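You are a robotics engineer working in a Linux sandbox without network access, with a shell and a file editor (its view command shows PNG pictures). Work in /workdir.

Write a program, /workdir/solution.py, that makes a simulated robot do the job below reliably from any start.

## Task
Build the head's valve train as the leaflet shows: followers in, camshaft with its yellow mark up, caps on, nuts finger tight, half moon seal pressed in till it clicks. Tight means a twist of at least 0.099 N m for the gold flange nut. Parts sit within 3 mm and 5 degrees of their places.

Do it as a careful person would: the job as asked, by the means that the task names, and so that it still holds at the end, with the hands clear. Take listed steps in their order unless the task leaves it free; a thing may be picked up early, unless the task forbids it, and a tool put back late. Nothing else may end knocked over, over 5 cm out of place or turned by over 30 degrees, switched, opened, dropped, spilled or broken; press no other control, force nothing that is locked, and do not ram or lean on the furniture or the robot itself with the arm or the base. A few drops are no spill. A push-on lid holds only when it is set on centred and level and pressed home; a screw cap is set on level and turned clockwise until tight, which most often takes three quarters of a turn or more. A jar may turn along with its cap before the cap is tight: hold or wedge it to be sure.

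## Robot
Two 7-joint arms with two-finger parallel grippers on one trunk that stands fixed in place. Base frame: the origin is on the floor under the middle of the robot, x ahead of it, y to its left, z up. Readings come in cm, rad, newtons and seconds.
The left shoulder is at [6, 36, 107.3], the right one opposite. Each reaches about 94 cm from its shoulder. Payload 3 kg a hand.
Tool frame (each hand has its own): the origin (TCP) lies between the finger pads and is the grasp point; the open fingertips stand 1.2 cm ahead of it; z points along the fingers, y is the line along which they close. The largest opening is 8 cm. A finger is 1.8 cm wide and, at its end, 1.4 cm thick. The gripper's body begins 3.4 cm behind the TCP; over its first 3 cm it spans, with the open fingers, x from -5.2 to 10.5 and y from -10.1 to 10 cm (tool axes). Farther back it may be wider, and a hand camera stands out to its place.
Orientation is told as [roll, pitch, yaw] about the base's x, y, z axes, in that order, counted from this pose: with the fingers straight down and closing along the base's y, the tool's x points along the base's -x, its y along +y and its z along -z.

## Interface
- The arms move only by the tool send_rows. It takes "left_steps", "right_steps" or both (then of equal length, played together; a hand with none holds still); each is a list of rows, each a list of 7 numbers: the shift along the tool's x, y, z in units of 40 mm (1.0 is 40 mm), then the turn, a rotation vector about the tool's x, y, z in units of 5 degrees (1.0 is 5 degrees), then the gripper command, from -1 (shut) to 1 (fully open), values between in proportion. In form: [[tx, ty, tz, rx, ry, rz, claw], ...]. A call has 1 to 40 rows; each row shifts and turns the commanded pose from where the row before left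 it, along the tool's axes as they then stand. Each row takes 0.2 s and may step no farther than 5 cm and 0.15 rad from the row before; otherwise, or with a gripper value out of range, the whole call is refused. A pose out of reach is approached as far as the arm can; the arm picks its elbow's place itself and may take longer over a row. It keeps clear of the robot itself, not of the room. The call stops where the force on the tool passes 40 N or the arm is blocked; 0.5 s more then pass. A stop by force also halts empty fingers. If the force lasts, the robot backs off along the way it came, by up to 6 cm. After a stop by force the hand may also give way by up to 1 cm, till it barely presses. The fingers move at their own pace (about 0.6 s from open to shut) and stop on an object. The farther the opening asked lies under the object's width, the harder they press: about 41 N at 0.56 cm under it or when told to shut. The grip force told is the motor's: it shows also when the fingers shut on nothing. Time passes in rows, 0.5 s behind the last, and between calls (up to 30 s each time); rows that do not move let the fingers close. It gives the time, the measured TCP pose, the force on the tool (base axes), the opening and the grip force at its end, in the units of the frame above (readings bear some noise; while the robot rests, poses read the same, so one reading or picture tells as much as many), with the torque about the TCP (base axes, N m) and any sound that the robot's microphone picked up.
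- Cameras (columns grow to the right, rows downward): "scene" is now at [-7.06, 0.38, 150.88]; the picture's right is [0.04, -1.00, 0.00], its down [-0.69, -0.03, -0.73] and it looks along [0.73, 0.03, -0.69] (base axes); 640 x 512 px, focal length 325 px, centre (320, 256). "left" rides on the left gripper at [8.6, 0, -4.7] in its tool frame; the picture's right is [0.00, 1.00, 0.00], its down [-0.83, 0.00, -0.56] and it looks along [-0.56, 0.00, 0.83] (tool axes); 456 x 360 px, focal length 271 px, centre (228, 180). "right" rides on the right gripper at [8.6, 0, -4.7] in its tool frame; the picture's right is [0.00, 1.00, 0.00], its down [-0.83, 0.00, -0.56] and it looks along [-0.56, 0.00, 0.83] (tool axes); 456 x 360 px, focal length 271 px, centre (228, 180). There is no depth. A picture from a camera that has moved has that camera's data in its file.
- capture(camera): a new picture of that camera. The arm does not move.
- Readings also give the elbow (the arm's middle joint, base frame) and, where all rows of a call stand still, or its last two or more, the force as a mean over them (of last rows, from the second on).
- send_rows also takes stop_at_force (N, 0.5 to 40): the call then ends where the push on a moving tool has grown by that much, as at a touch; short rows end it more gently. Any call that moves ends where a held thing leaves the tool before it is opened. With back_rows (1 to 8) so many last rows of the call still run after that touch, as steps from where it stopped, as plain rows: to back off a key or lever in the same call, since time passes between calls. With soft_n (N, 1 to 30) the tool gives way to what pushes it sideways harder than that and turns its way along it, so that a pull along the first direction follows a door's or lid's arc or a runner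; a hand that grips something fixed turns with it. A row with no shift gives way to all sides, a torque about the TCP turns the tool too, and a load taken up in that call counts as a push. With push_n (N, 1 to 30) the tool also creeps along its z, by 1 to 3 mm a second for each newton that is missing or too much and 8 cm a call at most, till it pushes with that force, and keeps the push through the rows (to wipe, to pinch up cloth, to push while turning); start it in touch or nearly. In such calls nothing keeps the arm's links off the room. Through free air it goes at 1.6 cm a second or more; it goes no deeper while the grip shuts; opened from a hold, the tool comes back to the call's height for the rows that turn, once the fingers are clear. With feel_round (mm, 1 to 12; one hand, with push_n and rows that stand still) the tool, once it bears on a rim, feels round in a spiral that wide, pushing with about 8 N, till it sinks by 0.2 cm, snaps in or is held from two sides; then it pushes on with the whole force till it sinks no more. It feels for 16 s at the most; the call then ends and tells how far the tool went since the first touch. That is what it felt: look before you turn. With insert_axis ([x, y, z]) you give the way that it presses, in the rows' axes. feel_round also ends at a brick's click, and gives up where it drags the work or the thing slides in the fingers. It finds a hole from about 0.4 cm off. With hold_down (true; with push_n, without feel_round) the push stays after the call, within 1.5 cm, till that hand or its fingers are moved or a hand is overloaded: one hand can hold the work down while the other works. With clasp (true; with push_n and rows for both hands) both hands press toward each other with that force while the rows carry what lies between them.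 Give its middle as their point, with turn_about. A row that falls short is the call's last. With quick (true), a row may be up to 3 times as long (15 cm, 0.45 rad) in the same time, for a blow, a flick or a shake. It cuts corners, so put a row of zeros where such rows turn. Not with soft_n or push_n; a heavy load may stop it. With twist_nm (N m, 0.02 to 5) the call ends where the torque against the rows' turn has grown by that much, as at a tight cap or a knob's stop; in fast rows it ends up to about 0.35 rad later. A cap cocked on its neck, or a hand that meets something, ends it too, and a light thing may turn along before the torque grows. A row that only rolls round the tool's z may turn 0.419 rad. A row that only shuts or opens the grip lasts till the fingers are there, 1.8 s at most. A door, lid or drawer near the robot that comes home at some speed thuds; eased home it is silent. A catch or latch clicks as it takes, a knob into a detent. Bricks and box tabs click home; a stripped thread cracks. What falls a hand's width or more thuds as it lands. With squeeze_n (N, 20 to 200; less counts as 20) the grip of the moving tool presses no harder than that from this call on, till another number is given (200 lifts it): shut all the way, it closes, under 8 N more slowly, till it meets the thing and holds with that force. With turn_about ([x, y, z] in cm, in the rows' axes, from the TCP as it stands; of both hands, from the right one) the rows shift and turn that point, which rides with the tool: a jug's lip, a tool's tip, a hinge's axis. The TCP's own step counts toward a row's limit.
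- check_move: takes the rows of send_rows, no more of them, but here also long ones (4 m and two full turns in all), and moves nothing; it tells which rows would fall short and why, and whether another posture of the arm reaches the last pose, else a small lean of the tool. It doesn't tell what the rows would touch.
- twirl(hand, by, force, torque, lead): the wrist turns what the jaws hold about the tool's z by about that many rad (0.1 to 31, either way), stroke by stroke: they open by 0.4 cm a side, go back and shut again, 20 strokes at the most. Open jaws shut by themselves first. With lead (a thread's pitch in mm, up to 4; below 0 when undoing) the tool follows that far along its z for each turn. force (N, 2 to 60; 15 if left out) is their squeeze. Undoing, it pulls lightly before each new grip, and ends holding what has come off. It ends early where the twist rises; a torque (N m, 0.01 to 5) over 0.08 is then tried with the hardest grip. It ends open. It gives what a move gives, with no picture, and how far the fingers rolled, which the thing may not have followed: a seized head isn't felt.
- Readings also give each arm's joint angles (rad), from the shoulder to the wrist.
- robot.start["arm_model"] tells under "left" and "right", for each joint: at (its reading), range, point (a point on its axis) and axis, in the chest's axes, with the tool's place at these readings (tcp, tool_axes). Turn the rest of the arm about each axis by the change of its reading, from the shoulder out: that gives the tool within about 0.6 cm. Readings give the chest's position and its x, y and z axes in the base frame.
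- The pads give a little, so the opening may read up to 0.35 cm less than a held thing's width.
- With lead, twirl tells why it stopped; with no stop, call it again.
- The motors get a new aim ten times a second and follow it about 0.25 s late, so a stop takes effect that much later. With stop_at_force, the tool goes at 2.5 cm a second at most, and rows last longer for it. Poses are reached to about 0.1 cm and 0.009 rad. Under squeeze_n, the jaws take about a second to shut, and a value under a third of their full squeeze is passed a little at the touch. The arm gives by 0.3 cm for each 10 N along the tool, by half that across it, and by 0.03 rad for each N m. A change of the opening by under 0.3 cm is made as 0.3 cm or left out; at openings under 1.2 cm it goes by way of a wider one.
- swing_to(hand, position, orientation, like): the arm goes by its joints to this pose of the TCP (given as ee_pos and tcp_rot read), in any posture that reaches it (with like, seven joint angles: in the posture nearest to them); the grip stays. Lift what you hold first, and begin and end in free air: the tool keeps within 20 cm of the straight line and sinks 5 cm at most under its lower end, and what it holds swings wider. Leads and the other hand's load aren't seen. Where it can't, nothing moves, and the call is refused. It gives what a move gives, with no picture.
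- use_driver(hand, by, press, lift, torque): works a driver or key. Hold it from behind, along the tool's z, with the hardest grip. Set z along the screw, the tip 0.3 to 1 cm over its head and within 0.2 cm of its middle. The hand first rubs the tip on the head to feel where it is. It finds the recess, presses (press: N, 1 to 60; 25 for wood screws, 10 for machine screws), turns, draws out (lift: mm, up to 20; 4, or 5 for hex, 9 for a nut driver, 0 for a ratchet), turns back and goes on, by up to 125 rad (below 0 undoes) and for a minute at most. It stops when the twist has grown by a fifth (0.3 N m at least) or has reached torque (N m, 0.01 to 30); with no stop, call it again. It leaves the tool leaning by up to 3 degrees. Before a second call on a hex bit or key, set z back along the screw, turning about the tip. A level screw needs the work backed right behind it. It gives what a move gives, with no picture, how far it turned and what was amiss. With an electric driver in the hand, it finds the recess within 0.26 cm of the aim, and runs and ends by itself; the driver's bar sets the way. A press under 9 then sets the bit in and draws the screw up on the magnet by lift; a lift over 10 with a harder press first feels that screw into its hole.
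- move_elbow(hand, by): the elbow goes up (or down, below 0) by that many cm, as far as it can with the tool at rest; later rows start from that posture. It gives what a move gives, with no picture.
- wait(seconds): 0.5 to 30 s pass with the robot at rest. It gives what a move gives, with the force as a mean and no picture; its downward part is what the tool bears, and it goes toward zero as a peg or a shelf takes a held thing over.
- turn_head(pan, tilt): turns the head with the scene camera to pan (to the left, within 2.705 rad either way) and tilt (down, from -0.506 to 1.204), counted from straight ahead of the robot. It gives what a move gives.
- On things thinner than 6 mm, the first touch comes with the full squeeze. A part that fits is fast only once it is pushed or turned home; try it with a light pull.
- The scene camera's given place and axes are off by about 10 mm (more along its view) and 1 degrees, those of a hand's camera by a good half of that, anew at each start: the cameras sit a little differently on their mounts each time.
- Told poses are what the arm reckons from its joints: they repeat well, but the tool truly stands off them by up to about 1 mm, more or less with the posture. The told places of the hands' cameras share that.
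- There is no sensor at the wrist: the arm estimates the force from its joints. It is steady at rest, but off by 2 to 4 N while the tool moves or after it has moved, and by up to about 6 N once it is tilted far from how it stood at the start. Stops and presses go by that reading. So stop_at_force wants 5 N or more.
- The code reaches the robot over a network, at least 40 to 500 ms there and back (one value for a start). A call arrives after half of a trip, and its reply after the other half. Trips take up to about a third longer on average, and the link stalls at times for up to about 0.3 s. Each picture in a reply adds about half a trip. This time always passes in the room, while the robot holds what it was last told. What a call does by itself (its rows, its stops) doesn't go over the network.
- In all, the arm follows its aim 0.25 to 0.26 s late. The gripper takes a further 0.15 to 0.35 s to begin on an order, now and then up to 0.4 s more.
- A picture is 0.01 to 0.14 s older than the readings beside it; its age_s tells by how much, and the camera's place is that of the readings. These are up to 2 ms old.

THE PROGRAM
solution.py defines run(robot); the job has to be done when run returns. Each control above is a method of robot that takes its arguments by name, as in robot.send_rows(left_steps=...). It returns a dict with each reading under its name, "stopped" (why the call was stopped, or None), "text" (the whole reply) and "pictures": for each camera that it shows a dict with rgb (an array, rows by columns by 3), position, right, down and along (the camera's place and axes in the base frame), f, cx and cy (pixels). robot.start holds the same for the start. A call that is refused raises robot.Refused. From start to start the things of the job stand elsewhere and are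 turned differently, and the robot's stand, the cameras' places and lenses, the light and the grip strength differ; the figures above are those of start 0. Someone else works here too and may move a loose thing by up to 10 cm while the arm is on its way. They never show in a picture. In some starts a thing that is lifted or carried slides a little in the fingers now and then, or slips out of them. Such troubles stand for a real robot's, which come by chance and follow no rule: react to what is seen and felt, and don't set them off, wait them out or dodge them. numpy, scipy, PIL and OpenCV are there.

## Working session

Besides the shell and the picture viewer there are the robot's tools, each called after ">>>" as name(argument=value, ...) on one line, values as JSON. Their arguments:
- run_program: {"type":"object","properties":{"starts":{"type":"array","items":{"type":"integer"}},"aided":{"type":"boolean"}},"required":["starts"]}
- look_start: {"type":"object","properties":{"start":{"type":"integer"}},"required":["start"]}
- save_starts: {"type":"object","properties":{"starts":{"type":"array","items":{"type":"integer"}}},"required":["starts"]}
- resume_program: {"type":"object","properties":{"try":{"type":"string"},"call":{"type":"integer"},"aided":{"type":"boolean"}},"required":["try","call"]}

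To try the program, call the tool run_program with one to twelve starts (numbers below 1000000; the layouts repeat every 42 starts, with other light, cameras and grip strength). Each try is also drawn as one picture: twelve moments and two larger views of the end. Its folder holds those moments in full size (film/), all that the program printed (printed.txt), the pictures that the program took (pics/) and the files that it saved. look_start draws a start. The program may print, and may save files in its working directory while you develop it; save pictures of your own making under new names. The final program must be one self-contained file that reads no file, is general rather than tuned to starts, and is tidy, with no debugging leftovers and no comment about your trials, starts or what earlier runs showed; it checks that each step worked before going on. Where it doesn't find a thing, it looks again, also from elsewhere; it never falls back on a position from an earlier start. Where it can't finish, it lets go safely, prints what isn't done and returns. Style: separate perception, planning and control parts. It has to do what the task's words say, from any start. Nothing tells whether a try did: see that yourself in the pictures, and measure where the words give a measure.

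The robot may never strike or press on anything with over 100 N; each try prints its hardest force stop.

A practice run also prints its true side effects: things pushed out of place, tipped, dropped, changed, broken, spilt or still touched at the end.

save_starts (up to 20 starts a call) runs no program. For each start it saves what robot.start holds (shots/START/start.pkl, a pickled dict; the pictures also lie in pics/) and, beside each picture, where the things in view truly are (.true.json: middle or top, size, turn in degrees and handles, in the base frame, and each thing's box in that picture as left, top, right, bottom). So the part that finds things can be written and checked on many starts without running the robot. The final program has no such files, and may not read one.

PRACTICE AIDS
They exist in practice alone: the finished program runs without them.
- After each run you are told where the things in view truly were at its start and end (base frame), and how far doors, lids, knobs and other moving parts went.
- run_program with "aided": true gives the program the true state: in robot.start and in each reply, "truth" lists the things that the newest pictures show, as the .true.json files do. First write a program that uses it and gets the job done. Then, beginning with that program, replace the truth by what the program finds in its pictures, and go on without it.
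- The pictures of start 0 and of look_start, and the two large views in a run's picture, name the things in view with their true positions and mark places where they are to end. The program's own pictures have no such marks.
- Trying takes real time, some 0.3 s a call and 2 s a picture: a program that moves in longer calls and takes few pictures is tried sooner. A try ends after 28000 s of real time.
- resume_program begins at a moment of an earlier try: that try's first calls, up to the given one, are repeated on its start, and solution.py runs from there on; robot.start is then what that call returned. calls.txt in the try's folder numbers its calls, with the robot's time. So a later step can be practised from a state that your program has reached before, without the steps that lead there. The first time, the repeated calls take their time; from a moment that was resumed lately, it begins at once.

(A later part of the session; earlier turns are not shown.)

>>> run_program(starts=[138,139,140,141,142,143,144,145,146,147,148,149], aided=false)

```text
start 138: the program ran to its end; ended at 2562 s after 784 calls; force stops 1, the hardest at 44 N; side effects: none; picture: runs/053_start138/film.png
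truly, at the start (base frame, cm): cam follower middle [62.4, 27.2, 74.3], turned -93.0 degrees; cam follower middle [62.0, 21.0, 74.3], turned -93.0 degrees; cam follower middle [68.3, 26.9, 74.3], turned -93.0 degrees; cam follower middle [68.0, 20.7, 74.3], turned -93.0 degrees; cam follower middle [74.3, 26.5, 74.3], turned -93.0 degrees; cam follower middle [74.0, 20.3, 74.3], turned -93.0 degrees; new camshaft middle [64.6, -0.4, 76.2], turned -84.0 degrees; cam cap middle [74.6, -27.5, 73.8], turned 5.0 degrees; cam cap middle [79.2, -27.1, 73.8], turned 5.0 degrees; cam cap middle [83.8, -26.7, 73.8], turned 5.0 degrees; gold flange nut middle [65.0, -23.9, 73.3], turned -85.0 degrees; gold flange nut middle [65.5, -28.4, 73.3], turned -85.0 degrees; gold flange nut middle [65.9, -32.9, 73.3], turned -85.0 degrees; gold flange nut middle [69.6, -23.5, 73.3], turned -85.0 degrees; gold flange nut middle [70.0, -28.0, 73.3], turned -85.0 degrees; gold flange nut middle [70.5, -32.5, 73.3], turned -85.0 degrees
truly, at the end (base frame, cm): cam follower middle [79.5, -3.7, 81.0], turned -90.0 degrees; cam follower middle [79.5, 11.3, 81.0], turned -152.0 degrees; new camshaft middle [79.5, -2.3, 84.0], turned -90.0 degrees; cam cap middle [79.5, 8.6, 85.1], turned -90.0 degrees; cam cap middle [79.5, -1.0, 85.1], turned -89.0 degrees; cam cap middle [79.5, -10.6, 85.1], turned -91.0 degrees; gold flange nut middle [81.9, 8.6, 86.6], turned -105.0 degrees; gold flange nut middle [77.1, 8.6, 86.6], turned 23.0 degrees; half moon seal middle [79.5, 14.2, 83.2], turned -90.0 degrees; black boot middle [62.3, -49.5, 74.6], turned -90.0 degrees
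the cap is not where it was

start 139: the program ran to its end; ended at 2195 s after 740 calls; force stops 1, the hardest at 42 N; side effects: none; picture: runs/053_start139/film.png
truly, at the start (base frame, cm): cam follower middle [64.5, 25.9, 74.3], turned -87.0 degrees; cam follower middle [64.8, 19.7, 74.3], turned -87.0 degrees; cam follower middle [70.5, 26.2, 74.3], turned -87.0 degrees; cam follower middle [70.8, 20.0, 74.3], turned -87.0 degrees; cam follower middle [76.5, 26.5, 74.3], turned -87.0 degrees; cam follower middle [76.7, 20.3, 74.3], turned -87.0 degrees; new camshaft middle [64.2, -1.3, 76.2], turned -94.0 degrees; cam cap middle [71.9, -26.0, 73.8], turned -4.0 degrees; cam cap middle [76.5, -26.3, 73.8], turned -4.0 degrees; cam cap middle [81.0, -26.6, 73.8], turned -4.0 degrees; gold flange nut middle [63.0, -20.9, 73.3], turned -94.0 degrees; gold flange nut middle [62.7, -25.4, 73.3], turned -94.0 degrees; gold flange nut middle [62.4, -29.9, 73.3], turned -94.0 degrees; gold flange nut middle [67.6, -21.2, 73.3], turned -94.0 degrees; gold flange nut middle [67.3, -25.7, 73.3], turned -94.0 degrees; gold flange nut middle [67.0, -30.2, 73.3], turned -94.0 degrees
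truly, at the end (base frame, cm): cam follower middle [79.5, 11.3, 81.0], turned 133.0 degrees; new camshaft middle [79.5, -2.3, 84.0], turned -90.0 degrees; cam cap middle [79.5, -1.0, 85.1], turned -90.0 degrees; cam cap middle [79.5, 8.6, 85.1], turned -90.0 degrees; cam cap middle [79.5, -10.6, 85.1], turned -90.0 degrees; half moon seal middle [79.5, 14.2, 83.2], turned 90.0 degrees; black boot middle [62.3, -49.5, 74.6], turned -90.0 degrees

start 140: the program ran to its end; ended at 3856 s after 1332 calls; force stops 0; side effects: none; picture: runs/053_start140/film.png
truly, at the start (base frame, cm): cam follower middle [72.2, 17.0, 74.3], turned -103.0 degrees; cam follower middle [70.8, 11.0, 74.3], turned -103.0 degrees; cam follower middle [78.0, 15.7, 74.3], turned -103.0 degrees; cam follower middle [76.6, 9.6, 74.3], turned -103.0 degrees; cam follower middle [83.9, 14.3, 74.3], turned -103.0 degrees; cam follower middle [82.5, 8.3, 74.3], turned -103.0 degrees; new camshaft middle [61.7, -12.8, 76.2], turned -91.0 degrees; cam cap middle [71.5, -36.8, 73.8], turned 0.0 degrees; cam cap middle [76.1, -36.8, 73.8], turned 0.0 degrees; cam cap middle [80.7, -36.9, 73.8], turned 0.0 degrees; gold flange nut middle [62.3, -32.2, 73.3], turned -90.0 degrees; gold flange nut middle [62.3, -36.7, 73.3], turned -90.0 degrees; gold flange nut middle [62.2, -41.2, 73.3], turned -90.0 degrees; gold flange nut middle [66.9, -32.3, 73.3], turned -90.0 degrees; gold flange nut middle [66.9, -36.8, 73.3], turned -90.0 degrees; gold flange nut middle [66.8, -41.3, 73.3], turned -90.0 degrees
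truly, at the end (base frame, cm): cam follower middle [79.5, -17.9, 81.0], turned -97.0 degrees; cam follower middle [79.5, -13.7, 81.0], turned 120.0 degrees; cam follower middle [79.5, -8.3, 81.0], turned -133.0 degrees; cam follower middle [79.5, -4.1, 81.0], turned -17.0 degrees; new camshaft middle [79.5, -12.3, 84.0], turned -90.0 degrees; cam cap middle [79.5, -10.9, 85.1], turned -90.0 degrees; cam cap middle [79.5, -1.4, 85.1], turned -90.0 degrees; cam cap middle [79.5, -20.6, 85.1], turned -90.0 degrees; gold flange nut middle [81.9, -11.0, 86.6], turned -150.0 degrees; gold flange nut middle [64.8, -18.3, 72.6], turned -117.0 degrees; gold flange nut middle [77.1, -11.0, 86.6], turned -96.0 degrees; gold flange nut middle [77.1, -1.4, 86.6], turned -157.0 degrees; half moon seal middle [87.2, -36.9, 73.7], turned -90.0 degrees; black boot middle [62.3, -59.5, 74.6], turned -90.0 degrees; black boot middle [62.3, -55.7, 74.6], turned -90.0 degrees; black boot middle [62.3, -51.9, 74.6], turned -90.0 degrees
the part left the fingers
no way to bring the nut to its place
no way to bring the nut to its place
no way to bring the nut to its place
no way to bring the nut to its place
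no way to bring the nut to its place
no way to bring the nut to its place
stopped: no nut is to be seen
not done: 1 x nut
not done: 1 x seal

start 141: the program ran to its end; ended at 2447 s after 779 calls; force stops 0; side effects: none; picture: runs/053_start141/film.png
truly, at the start (base frame, cm): cam follower middle [61.3, 23.9, 74.3], turned -86.0 degrees; cam follower middle [61.7, 17.7, 74.3], turned -86.0 degrees; cam follower middle [67.2, 24.3, 74.3], turned -86.0 degrees; cam follower middle [67.7, 18.1, 74.3], turned -86.0 degrees; cam follower middle [73.2, 24.7, 74.3], turned -86.0 degrees; cam follower middle [73.7, 18.6, 74.3], turned -86.0 degrees; new camshaft middle [61.4, -2.5, 76.2], turned -92.0 degrees; cam cap middle [70.2, -27.6, 73.8], turned -4.0 degrees; cam cap middle [74.8, -27.9, 73.8], turned -4.0 degrees; cam cap middle [79.3, -28.2, 73.8], turned -4.0 degrees; gold flange nut middle [61.3, -22.6, 73.3], turned -94.0 degrees; gold flange nut middle [61.0, -27.0, 73.3], turned -94.0 degrees; gold flange nut middle [60.7, -31.5, 73.3], turned -94.0 degrees; gold flange nut middle [65.8, -22.8, 73.3], turned -94.0 degrees; gold flange nut middle [65.6, -27.3, 73.3], turned -94.0 degrees; gold flange nut middle [65.3, -31.8, 73.3], turned -94.0 degrees
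truly, at the end (base frame, cm): cam follower middle [79.5, -7.9, 81.0], turned 139.0 degrees; cam follower middle [79.5, -13.3, 81.0], turned -100.0 degrees; cam follower middle [79.5, -3.7, 81.0], turned -90.0 degrees; cam follower middle [79.5, 1.7, 81.0], turned -92.0 degrees; cam follower middle [79.5, 5.9, 81.0], turned -113.0 degrees; cam follower middle [79.5, 11.3, 81.0], turned -89.0 degrees; new camshaft middle [79.5, -2.3, 84.0], turned -90.0 degrees; cam cap middle [79.5, -1.0, 85.1], turned -90.0 degrees; cam cap middle [79.5, 8.6, 85.1], turned -90.0 degrees; cam cap middle [79.5, -10.6, 85.1], turned -90.0 degrees; half moon seal middle [79.5, 14.2, 83.2], turned -92.0 degrees; black boot middle [62.3, -49.5, 74.6], turned -90.0 degrees
the part left the fingers
the part left the fingers

start 142: the program ran to its end; ended at 2240 s after 704 calls; force stops 0; side effects: none; picture: runs/053_start142/film.png
truly, at the start (base frame, cm): cam follower middle [57.7, -10.5, 74.3], turned -78.0 degrees; cam follower middle [59.0, -16.6, 74.3], turned -78.0 degrees; cam follower middle [63.6, -9.3, 74.3], turned -78.0 degrees; cam follower middle [64.9, -15.3, 74.3], turned -78.0 degrees; cam follower middle [69.5, -8.0, 74.3], turned -78.0 degrees; cam follower middle [70.7, -14.1, 74.3], turned -78.0 degrees; new camshaft middle [49.5, -37.4, 76.2], turned -95.0 degrees; cam cap middle [56.5, -61.8, 73.8], turned -1.0 degrees; cam cap middle [61.1, -61.8, 73.8], turned -1.0 degrees; cam cap middle [65.7, -61.9, 73.8], turned -1.0 degrees; gold flange nut middle [47.4, -57.1, 73.3], turned -91.0 degrees; gold flange nut middle [47.3, -61.6, 73.3], turned -91.0 degrees; gold flange nut middle [47.2, -66.1, 73.3], turned -91.0 degrees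; gold flange nut middle [52.0, -57.2, 73.3], turned -91.0 degrees; gold flange nut middle [51.9, -61.7, 73.3], turned -91.0 degrees; gold flange nut middle [51.8, -66.2, 73.3], turned -91.0 degrees
truly, at the end (base frame, cm): cam follower middle [64.5, -48.3, 81.0], turned 122.0 degrees; cam follower middle [64.5, -23.7, 81.0], turned 135.0 degrees; new camshaft middle [64.5, -37.3, 84.0], turned -90.0 degrees; cam cap middle [64.5, -45.5, 85.1], turned -90.0 degrees; cam cap middle [64.5, -26.4, 85.1], turned -90.0 degrees; cam cap middle [64.5, -36.1, 85.1], turned -90.0 degrees; gold flange nut middle [66.9, -45.6, 86.6], turned -47.0 degrees; gold flange nut middle [62.1, -45.6, 86.6], turned -33.0 degrees; red ignition lead middle [62.6, -72.1, 73.8]; blue ignition lead middle [62.6, -75.8, 73.8]; blue ignition lead middle [62.6, -79.6, 73.8]; blue ignition lead middle [62.6, -83.4, 73.8]; red boot middle [77.9, -73.1, 74.6], turned 90.0 degrees; black boot middle [77.9, -76.9, 74.6], turned 90.0 degrees; cam cap board middle [60.2, -61.8, 72.8], turned -91.0 degrees; black boot middle [77.9, -80.7, 74.6], turned 90.0 degrees
something is in the way at the follower
the nut is not where it was

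start 143: the program ran to its end; ended at 2735 s after 892 calls; force stops 0; side effects: none; picture: runs/053_start143/film.png
truly, at the start (base frame, cm): cam follower middle [70.7, 26.7, 74.3], turned -85.0 degrees; cam follower middle [71.3, 20.5, 74.3], turned -85.0 degrees; cam follower middle [76.7, 27.3, 74.3], turned -85.0 degrees; cam follower middle [77.3, 21.1, 74.3], turned -85.0 degrees; cam follower middle [82.7, 27.8, 74.3], turned -85.0 degrees; cam follower middle [83.3, 21.7, 74.3], turned -85.0 degrees; new camshaft middle [62.7, -2.2, 76.2], turned -84.0 degrees; cam cap middle [69.4, -27.8, 73.8], turned 3.0 degrees; cam cap middle [74.0, -27.5, 73.8], turned 3.0 degrees; cam cap middle [78.5, -27.3, 73.8], turned 3.0 degrees; gold flange nut middle [59.9, -23.9, 73.3], turned -87.0 degrees; gold flange nut middle [60.2, -28.4, 73.3], turned -87.0 degrees; gold flange nut middle [60.4, -32.8, 73.3], turned -87.0 degrees; gold flange nut middle [64.5, -23.6, 73.3], turned -87.0 degrees; gold flange nut middle [64.8, -28.1, 73.3], turned -87.0 degrees; gold flange nut middle [65.0, -32.6, 73.3], turned -87.0 degrees
truly, at the end (base frame, cm): cam follower middle [79.5, -13.3, 81.0], turned -45.0 degrees; cam follower middle [79.5, 11.3, 81.0], turned 121.0 degrees; new camshaft middle [79.5, -2.3, 84.0], turned -90.0 degrees; cam cap middle [79.5, -0.9, 85.1], turned -90.0 degrees; cam cap middle [79.5, 8.6, 85.1], turned -89.0 degrees; cam cap middle [79.5, -10.5, 85.1], turned -90.0 degrees; gold flange nut middle [81.9, 8.6, 86.6], turned -102.0 degrees; gold flange nut middle [77.1, 8.6, 86.6], turned 26.0 degrees; half moon seal middle [79.5, 14.2, 83.2], turned 91.0 degrees; black boot middle [62.3, -49.5, 74.6],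 turned -90.0 degrees
the follower is not where it was
the nut does not go in

start 144: the program ran to its end; ended at 2293 s after 768 calls; force stops 1, the hardest at 41 N; side effects: none; picture: runs/053_start144/film.png
truly, at the start (base frame, cm): cam follower middle [63.7, 26.9, 74.3], turned -96.0 degrees; cam follower middle [63.1, 20.7, 74.3], turned -96.0 degrees; cam follower middle [69.6, 26.3, 74.3], turned -96.0 degrees; cam follower middle [69.0, 20.1, 74.3], turned -96.0 degrees; cam follower middle [75.6, 25.7, 74.3], turned -96.0 degrees; cam follower middle [75.0, 19.5, 74.3], turned -96.0 degrees; new camshaft middle [62.9, -1.8, 76.2], turned -87.0 degrees; cam cap middle [69.8, -26.4, 73.8], turned -4.0 degrees; cam cap middle [74.4, -26.7, 73.8], turned -4.0 degrees; cam cap middle [79.0, -27.0, 73.8], turned -4.0 degrees; gold flange nut middle [61.0, -21.2, 73.3], turned -94.0 degrees; gold flange nut middle [60.7, -25.7, 73.3], turned -94.0 degrees; gold flange nut middle [60.3, -30.2, 73.3], turned -94.0 degrees; gold flange nut middle [65.6, -21.6, 73.3], turned -94.0 degrees; gold flange nut middle [65.3, -26.1, 73.3], turned -94.0 degrees; gold flange nut middle [64.9, -30.6, 73.3], turned -94.0 degrees
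truly, at the end (base frame, cm): cam follower middle [79.5, 11.3, 81.0], turned -147.0 degrees; new camshaft middle [79.5, -2.4, 84.0], turned -90.0 degrees; cam cap middle [79.5, -10.6, 85.1], turned -89.0 degrees; cam cap middle [79.5, 8.6, 85.1], turned -90.0 degrees; half moon seal middle [79.5, 14.2, 83.2], turned 90.0 degrees; black boot middle [62.3, -49.5, 74.6], turned -90.0 degrees
the nut is not where it was

start 145: the program ran to its end; ended at 2294 s after 747 calls; force stops 0; side effects: none; picture: runs/053_start145/film.png
truly, at the start (base frame, cm): cam follower middle [66.1, 25.4, 74.3], turned -92.0 degrees; cam follower middle [65.9, 19.2, 74.3], turned -92.0 degrees; cam follower middle [72.1, 25.2, 74.3], turned -92.0 degrees; cam follower middle [71.9, 19.0, 74.3], turned -92.0 degrees; cam follower middle [78.1, 24.9, 74.3], turned -92.0 degrees; cam follower middle [77.9, 18.8, 74.3], turned -92.0 degrees; new camshaft middle [63.9, -1.2, 76.2], turned -92.0 degrees; cam cap middle [69.6, -27.5, 73.8], turned 5.0 degrees; cam cap middle [74.2, -27.1, 73.8], turned 5.0 degrees; cam cap middle [78.8, -26.7, 73.8], turned 5.0 degrees; gold flange nut middle [60.1, -23.7, 73.3], turned -85.0 degrees; gold flange nut middle [60.5, -28.2, 73.3], turned -85.0 degrees; gold flange nut middle [60.8, -32.7, 73.3], turned -85.0 degrees; gold flange nut middle [64.7, -23.4, 73.3], turned -85.0 degrees; gold flange nut middle [65.0, -27.8, 73.3], turned -85.0 degrees; gold flange nut middle [65.4, -32.3, 73.3], turned -85.0 degrees
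truly, at the end (base frame, cm): cam follower middle [79.5, 11.3, 81.0], turned -105.0 degrees; new camshaft middle [79.5, -2.3, 84.0], turned -90.0 degrees; cam cap middle [79.5, -10.6, 85.1], turned -90.0 degrees; cam cap middle [79.5, -1.0, 85.1], turned -89.0 degrees; cam cap middle [79.5, 8.6, 85.1], turned -89.0 degrees; gold flange nut middle [77.1, 8.6, 86.6], turned 26.0 degrees; gold flange nut middle [81.9, 8.6, 86.6], turned -102.0 degrees; half moon seal middle [79.5, 14.2, 83.2], turned 91.0 degrees; black boot middle [62.3, -49.5, 74.6], turned -90.0 degrees

start 146: the program ran to its end; ended at 3258 s after 1061 calls; force stops 0; side effects: none; picture: runs/053_start146/film.png
truly, at the start (base frame, cm): cam follower middle [72.1, 6.0, 74.3], turned -92.0 degrees; cam follower middle [71.9, -0.2, 74.3], turned -92.0 degrees; cam follower middle [78.1, 5.7, 74.3], turned -92.0 degrees; cam follower middle [77.9, -0.5, 74.3], turned -92.0 degrees; cam follower middle [84.1, 5.5, 74.3], turned -92.0 degrees; cam follower middle [83.9, -0.7, 74.3], turned -92.0 degrees; new camshaft middle [64.7, -20.8, 76.2], turned -95.0 degrees; cam cap middle [73.2, -45.2, 73.8], turned -3.0 degrees; cam cap middle [77.8, -45.4, 73.8], turned -3.0 degrees; cam cap middle [82.4, -45.6, 73.8], turned -3.0 degrees; gold flange nut middle [64.2, -40.3, 73.3], turned -93.0 degrees; gold flange nut middle [64.0, -44.8, 73.3], turned -93.0 degrees; gold flange nut middle [63.8, -49.2, 73.3], turned -93.0 degrees; gold flange nut middle [68.8, -40.5, 73.3], turned -93.0 degrees; gold flange nut middle [68.6, -45.0, 73.3], turned -93.0 degrees; gold flange nut middle [68.4, -49.5, 73.3], turned -93.0 degrees
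truly, at the end (base frame, cm): cam follower middle [79.5, -33.3, 81.0], turned -79.0 degrees; cam follower middle [79.5, -14.1, 81.0], turned 166.0 degrees; cam follower middle [79.5, -8.7, 81.0], turned 169.0 degrees; new camshaft middle [79.5, -22.3, 84.0], turned -90.0 degrees; cam cap middle [79.5, -21.0, 85.1], turned -90.0 degrees; cam cap middle [79.5, -11.4, 85.1], turned -90.0 degrees; cam cap middle [79.5, -30.5, 85.1], turned -90.0 degrees; black boot middle [62.3, -69.5, 74.6], turned -90.0 degrees; black boot middle [62.3, -65.7, 74.6], turned -90.0 degrees; black boot middle [62.3, -61.9, 74.6], turned -90.0 degrees; red boot middle [62.3, -58.1, 74.6], turned -90.0 degrees; blue ignition lead middle [77.6, -68.4, 73.8]; blue ignition lead middle [77.6, -64.6, 73.8]; blue ignition lead middle [77.6, -60.8, 73.8]
the part left the fingers
something is in the way at the follower
the part left the fingers
the follower is not where it was
the part left the fingers
the part left the fingers
something is in the way at the camshaft
the part left the fingers

start 147: the program ran to its end; ended at 2642 s after 792 calls; force stops 0; side effects: none; picture: runs/053_start147/film.png
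truly, at the start (base frame, cm): cam follower middle [62.8, 26.4, 74.3], turned -89.0 degrees; cam follower middle [63.0, 20.2, 74.3], turned -89.0 degrees; cam follower middle [68.8, 26.5, 74.3], turned -89.0 degrees; cam follower middle [69.0, 20.4, 74.3], turned -89.0 degrees; cam follower middle [74.8, 26.7, 74.3], turned -89.0 degrees; cam follower middle [75.0, 20.5, 74.3], turned -89.0 degrees; new camshaft middle [63.6, -1.4, 76.2], turned -82.0 degrees; cam cap middle [74.1, -26.3, 73.8], turned 2.0 degrees; cam cap middle [78.7, -26.1, 73.8], turned 2.0 degrees; cam cap middle [83.3, -26.0, 73.8], turned 2.0 degrees; gold flange nut middle [64.8, -22.1, 73.3], turned -88.0 degrees; gold flange nut middle [64.9, -26.6, 73.3], turned -88.0 degrees; gold flange nut middle [65.1, -31.1, 73.3], turned -88.0 degrees; gold flange nut middle [69.4, -22.0, 73.3], turned -88.0 degrees; gold flange nut middle [69.5, -26.5, 73.3], turned -88.0 degrees; gold flange nut middle [69.7, -30.9, 73.3], turned -88.0 degrees
truly, at the end (base frame, cm): cam follower middle [79.5, 11.3, 81.0], turned 134.0 degrees; new camshaft middle [79.5, -2.3, 84.0], turned -90.0 degrees; cam cap middle [79.5, -1.0, 85.1], turned -91.0 degrees; cam cap middle [79.5, 8.5, 85.1], turned -90.0 degrees; cam cap middle [79.5, -10.6, 85.1], turned -90.0 degrees; gold flange nut middle [81.9, 8.6, 86.6], turned -107.0 degrees; gold flange nut middle [77.1, 8.6, 86.6], turned 21.0 degrees; half moon seal middle [79.5, 14.2, 83.2], turned 90.0 degrees; black boot middle [62.3, -49.5, 74.6], turned -90.0 degrees
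the part left the fingers
the part left the fingers

start 148: the program ran to its end; ended at 2514 s after 824 calls; force stops 1, the hardest at 44 N; side effects: none; picture: runs/053_start148/film.png
truly, at the start (base frame, cm): cam follower middle [63.1, 25.1, 74.3], turned -86.0 degrees; cam follower middle [63.6, 18.9, 74.3], turned -86.0 degrees; cam follower middle [69.1, 25.5, 74.3], turned -86.0 degrees; cam follower middle [69.6, 19.3, 74.3], turned -86.0 degrees; cam follower middle [75.1, 25.9, 74.3], turned -86.0 degrees; cam follower middle [75.6, 19.8, 74.3], turned -86.0 degrees; new camshaft middle [63.9, -2.6, 76.2], turned -87.0 degrees; cam cap middle [71.4, -27.6, 73.8], turned -1.0 degrees; cam cap middle [76.0, -27.7, 73.8], turned -1.0 degrees; cam cap middle [80.6, -27.8, 73.8], turned -1.0 degrees; gold flange nut middle [62.3, -23.0, 73.3], turned -91.0 degrees; gold flange nut middle [62.2, -27.5, 73.3], turned -91.0 degrees; gold flange nut middle [62.1, -32.0, 73.3], turned -91.0 degrees; gold flange nut middle [66.9, -23.0, 73.3], turned -91.0 degrees; gold flange nut middle [66.8, -27.5, 73.3], turned -91.0 degrees; gold flange nut middle [66.7, -32.0, 73.3], turned -91.0 degrees
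truly, at the end (base frame, cm): cam follower middle [79.5, -7.9, 81.0], turned 170.0 degrees; cam follower middle [79.5, -13.3, 81.0], turned -30.0 degrees; cam follower middle [79.5, -3.7, 81.0], turned -17.0 degrees; cam follower middle [79.5, 1.7, 81.0], turned -90.0 degrees; cam follower middle [79.5, 5.9, 81.0], turned 129.0 degrees; cam follower middle [79.5, 11.3, 81.0], turned -111.0 degrees; new camshaft middle [79.5, -2.3, 84.0], turned -90.0 degrees; cam cap middle [79.5, -1.0, 85.1], turned -90.0 degrees; cam cap middle [79.5, 8.6, 85.1], turned -90.0 degrees; cam cap middle [79.5, -10.5, 85.1], turned -90.0 degrees; half moon seal middle [79.5, 14.2, 83.2], turned -91.0 degrees; black boot middle [62.3, -49.5, 74.6], turned -90.0 degrees
the part left the fingers
the part left the fingers
the follower is not where it was

start 149: the program ran to its end; ended at 2329 s after 772 calls; force stops 0; side effects: none; picture: runs/053_start149/film.png
truly, at the start (base frame, cm): cam follower middle [64.8, 26.5, 74.3], turned -91.0 degrees; cam follower middle [64.7, 20.3, 74.3], turned -91.0 degrees; cam follower middle [70.8, 26.4, 74.3], turned -91.0 degrees; cam follower middle [70.7, 20.2, 74.3], turned -91.0 degrees; cam follower middle [76.8, 26.3, 74.3], turned -91.0 degrees; cam follower middle [76.7, 20.1, 74.3], turned -91.0 degrees; new camshaft middle [64.4, 0.2, 76.2], turned -89.0 degrees; cam cap middle [72.7, -26.6, 73.8], turned 4.0 degrees; cam cap middle [77.3, -26.3, 73.8], turned 4.0 degrees; cam cap middle [81.9, -25.9, 73.8], turned 4.0 degrees; gold flange nut middle [63.2, -22.8, 73.3], turned -86.0 degrees; gold flange nut middle [63.6, -27.3, 73.3], turned -86.0 degrees; gold flange nut middle [63.9, -31.8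, 73.3], turned -86.0 degrees; gold flange nut middle [67.8, -22.5, 73.3], turned -86.0 degrees; gold flange nut middle [68.2, -27.0, 73.3], turned -86.0 degrees; gold flange nut middle [68.5, -31.5, 73.3], turned -86.0 degrees
truly, at the end (base frame, cm): cam follower middle [79.5, -7.9, 81.0], turned 133.0 degrees; cam follower middle [79.5, -13.3, 81.0], turned -44.0 degrees; cam follower middle [79.5, 5.9, 81.0], turned -109.0 degrees; cam follower middle [79.5, -3.7, 81.0], turned -56.0 degrees; cam follower middle [79.5, 1.7, 81.0], turned 131.0 degrees; cam follower middle [79.5, 11.3, 81.0], turned -96.0 degrees; new camshaft middle [79.5, -2.3, 84.0], turned -90.0 degrees; cam cap middle [79.5, 8.6, 85.1], turned -90.0 degrees; cam cap middle [79.5, -1.0, 85.1], turned -90.0 degrees; cam cap middle [79.5, -10.6, 85.1], turned -90.0 degrees; gold flange nut middle [77.1, 8.6, 86.6], turned 77.0 degrees; gold flange nut middle [81.9, 8.6, 86.6], turned 31.0 degrees; half moon seal middle [79.5, 14.2, 83.2], turned 91.0 degrees; black boot middle [62.3, -49.5, 74.6], turned -90.0 degrees
the nut is not where it was
```

```bash
cd /workdir; md5sum solution.py; ls runs/053_start146; ls runs/053_start146/pics | tail -6; ls runs/053_start146/film; tail -12 runs/053_start146/calls.txt | cut -c1-260; cat runs/053_start146/pics/$(ls runs/053_start146/pics | grep json | tail -1)
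```

```text
e0f49051a77c732dea60cf7e8d67e693  solution.py
calls.txt
film
film.png
pics
printed.txt
solution.py
957_right.json
957_right.png
995_right.json
995_right.png
997_right.json
997_right.png
00_0s.png
01_52s.png
02_150s.png
03_249s.png
04_415s.png
05_703s.png
06_1131s.png
07_1397s.png
08_1724s.png
09_2126s.png
10_2906s.png
11_3258s.png
1050 3225.6 s capture
1051 3227.1 s send_rows
1052 3229.2 s send_rows
1053 3230.5 s send_rows
1054 3232.2 s send_rows
1055 3235.6 s send_rows
1056 3239.9 s send_rows
1057 3241.2 s send_rows
1058 3248.6 s send_rows
1059 3249.9 s send_rows
1060 3251.6 s send_rows
1061 3257.5 s send_rows
{"position": [59.98, -51.55, 84.15], "right": [-0.8676, 0.4972, -0.0022], "down": [0.4332, 0.7579, 0.4879], "along": [0.2443, 0.4223, -0.8729], "f": 270.6, "cx": 228.0, "cy": 180.0, "age_s": 0.054}
```

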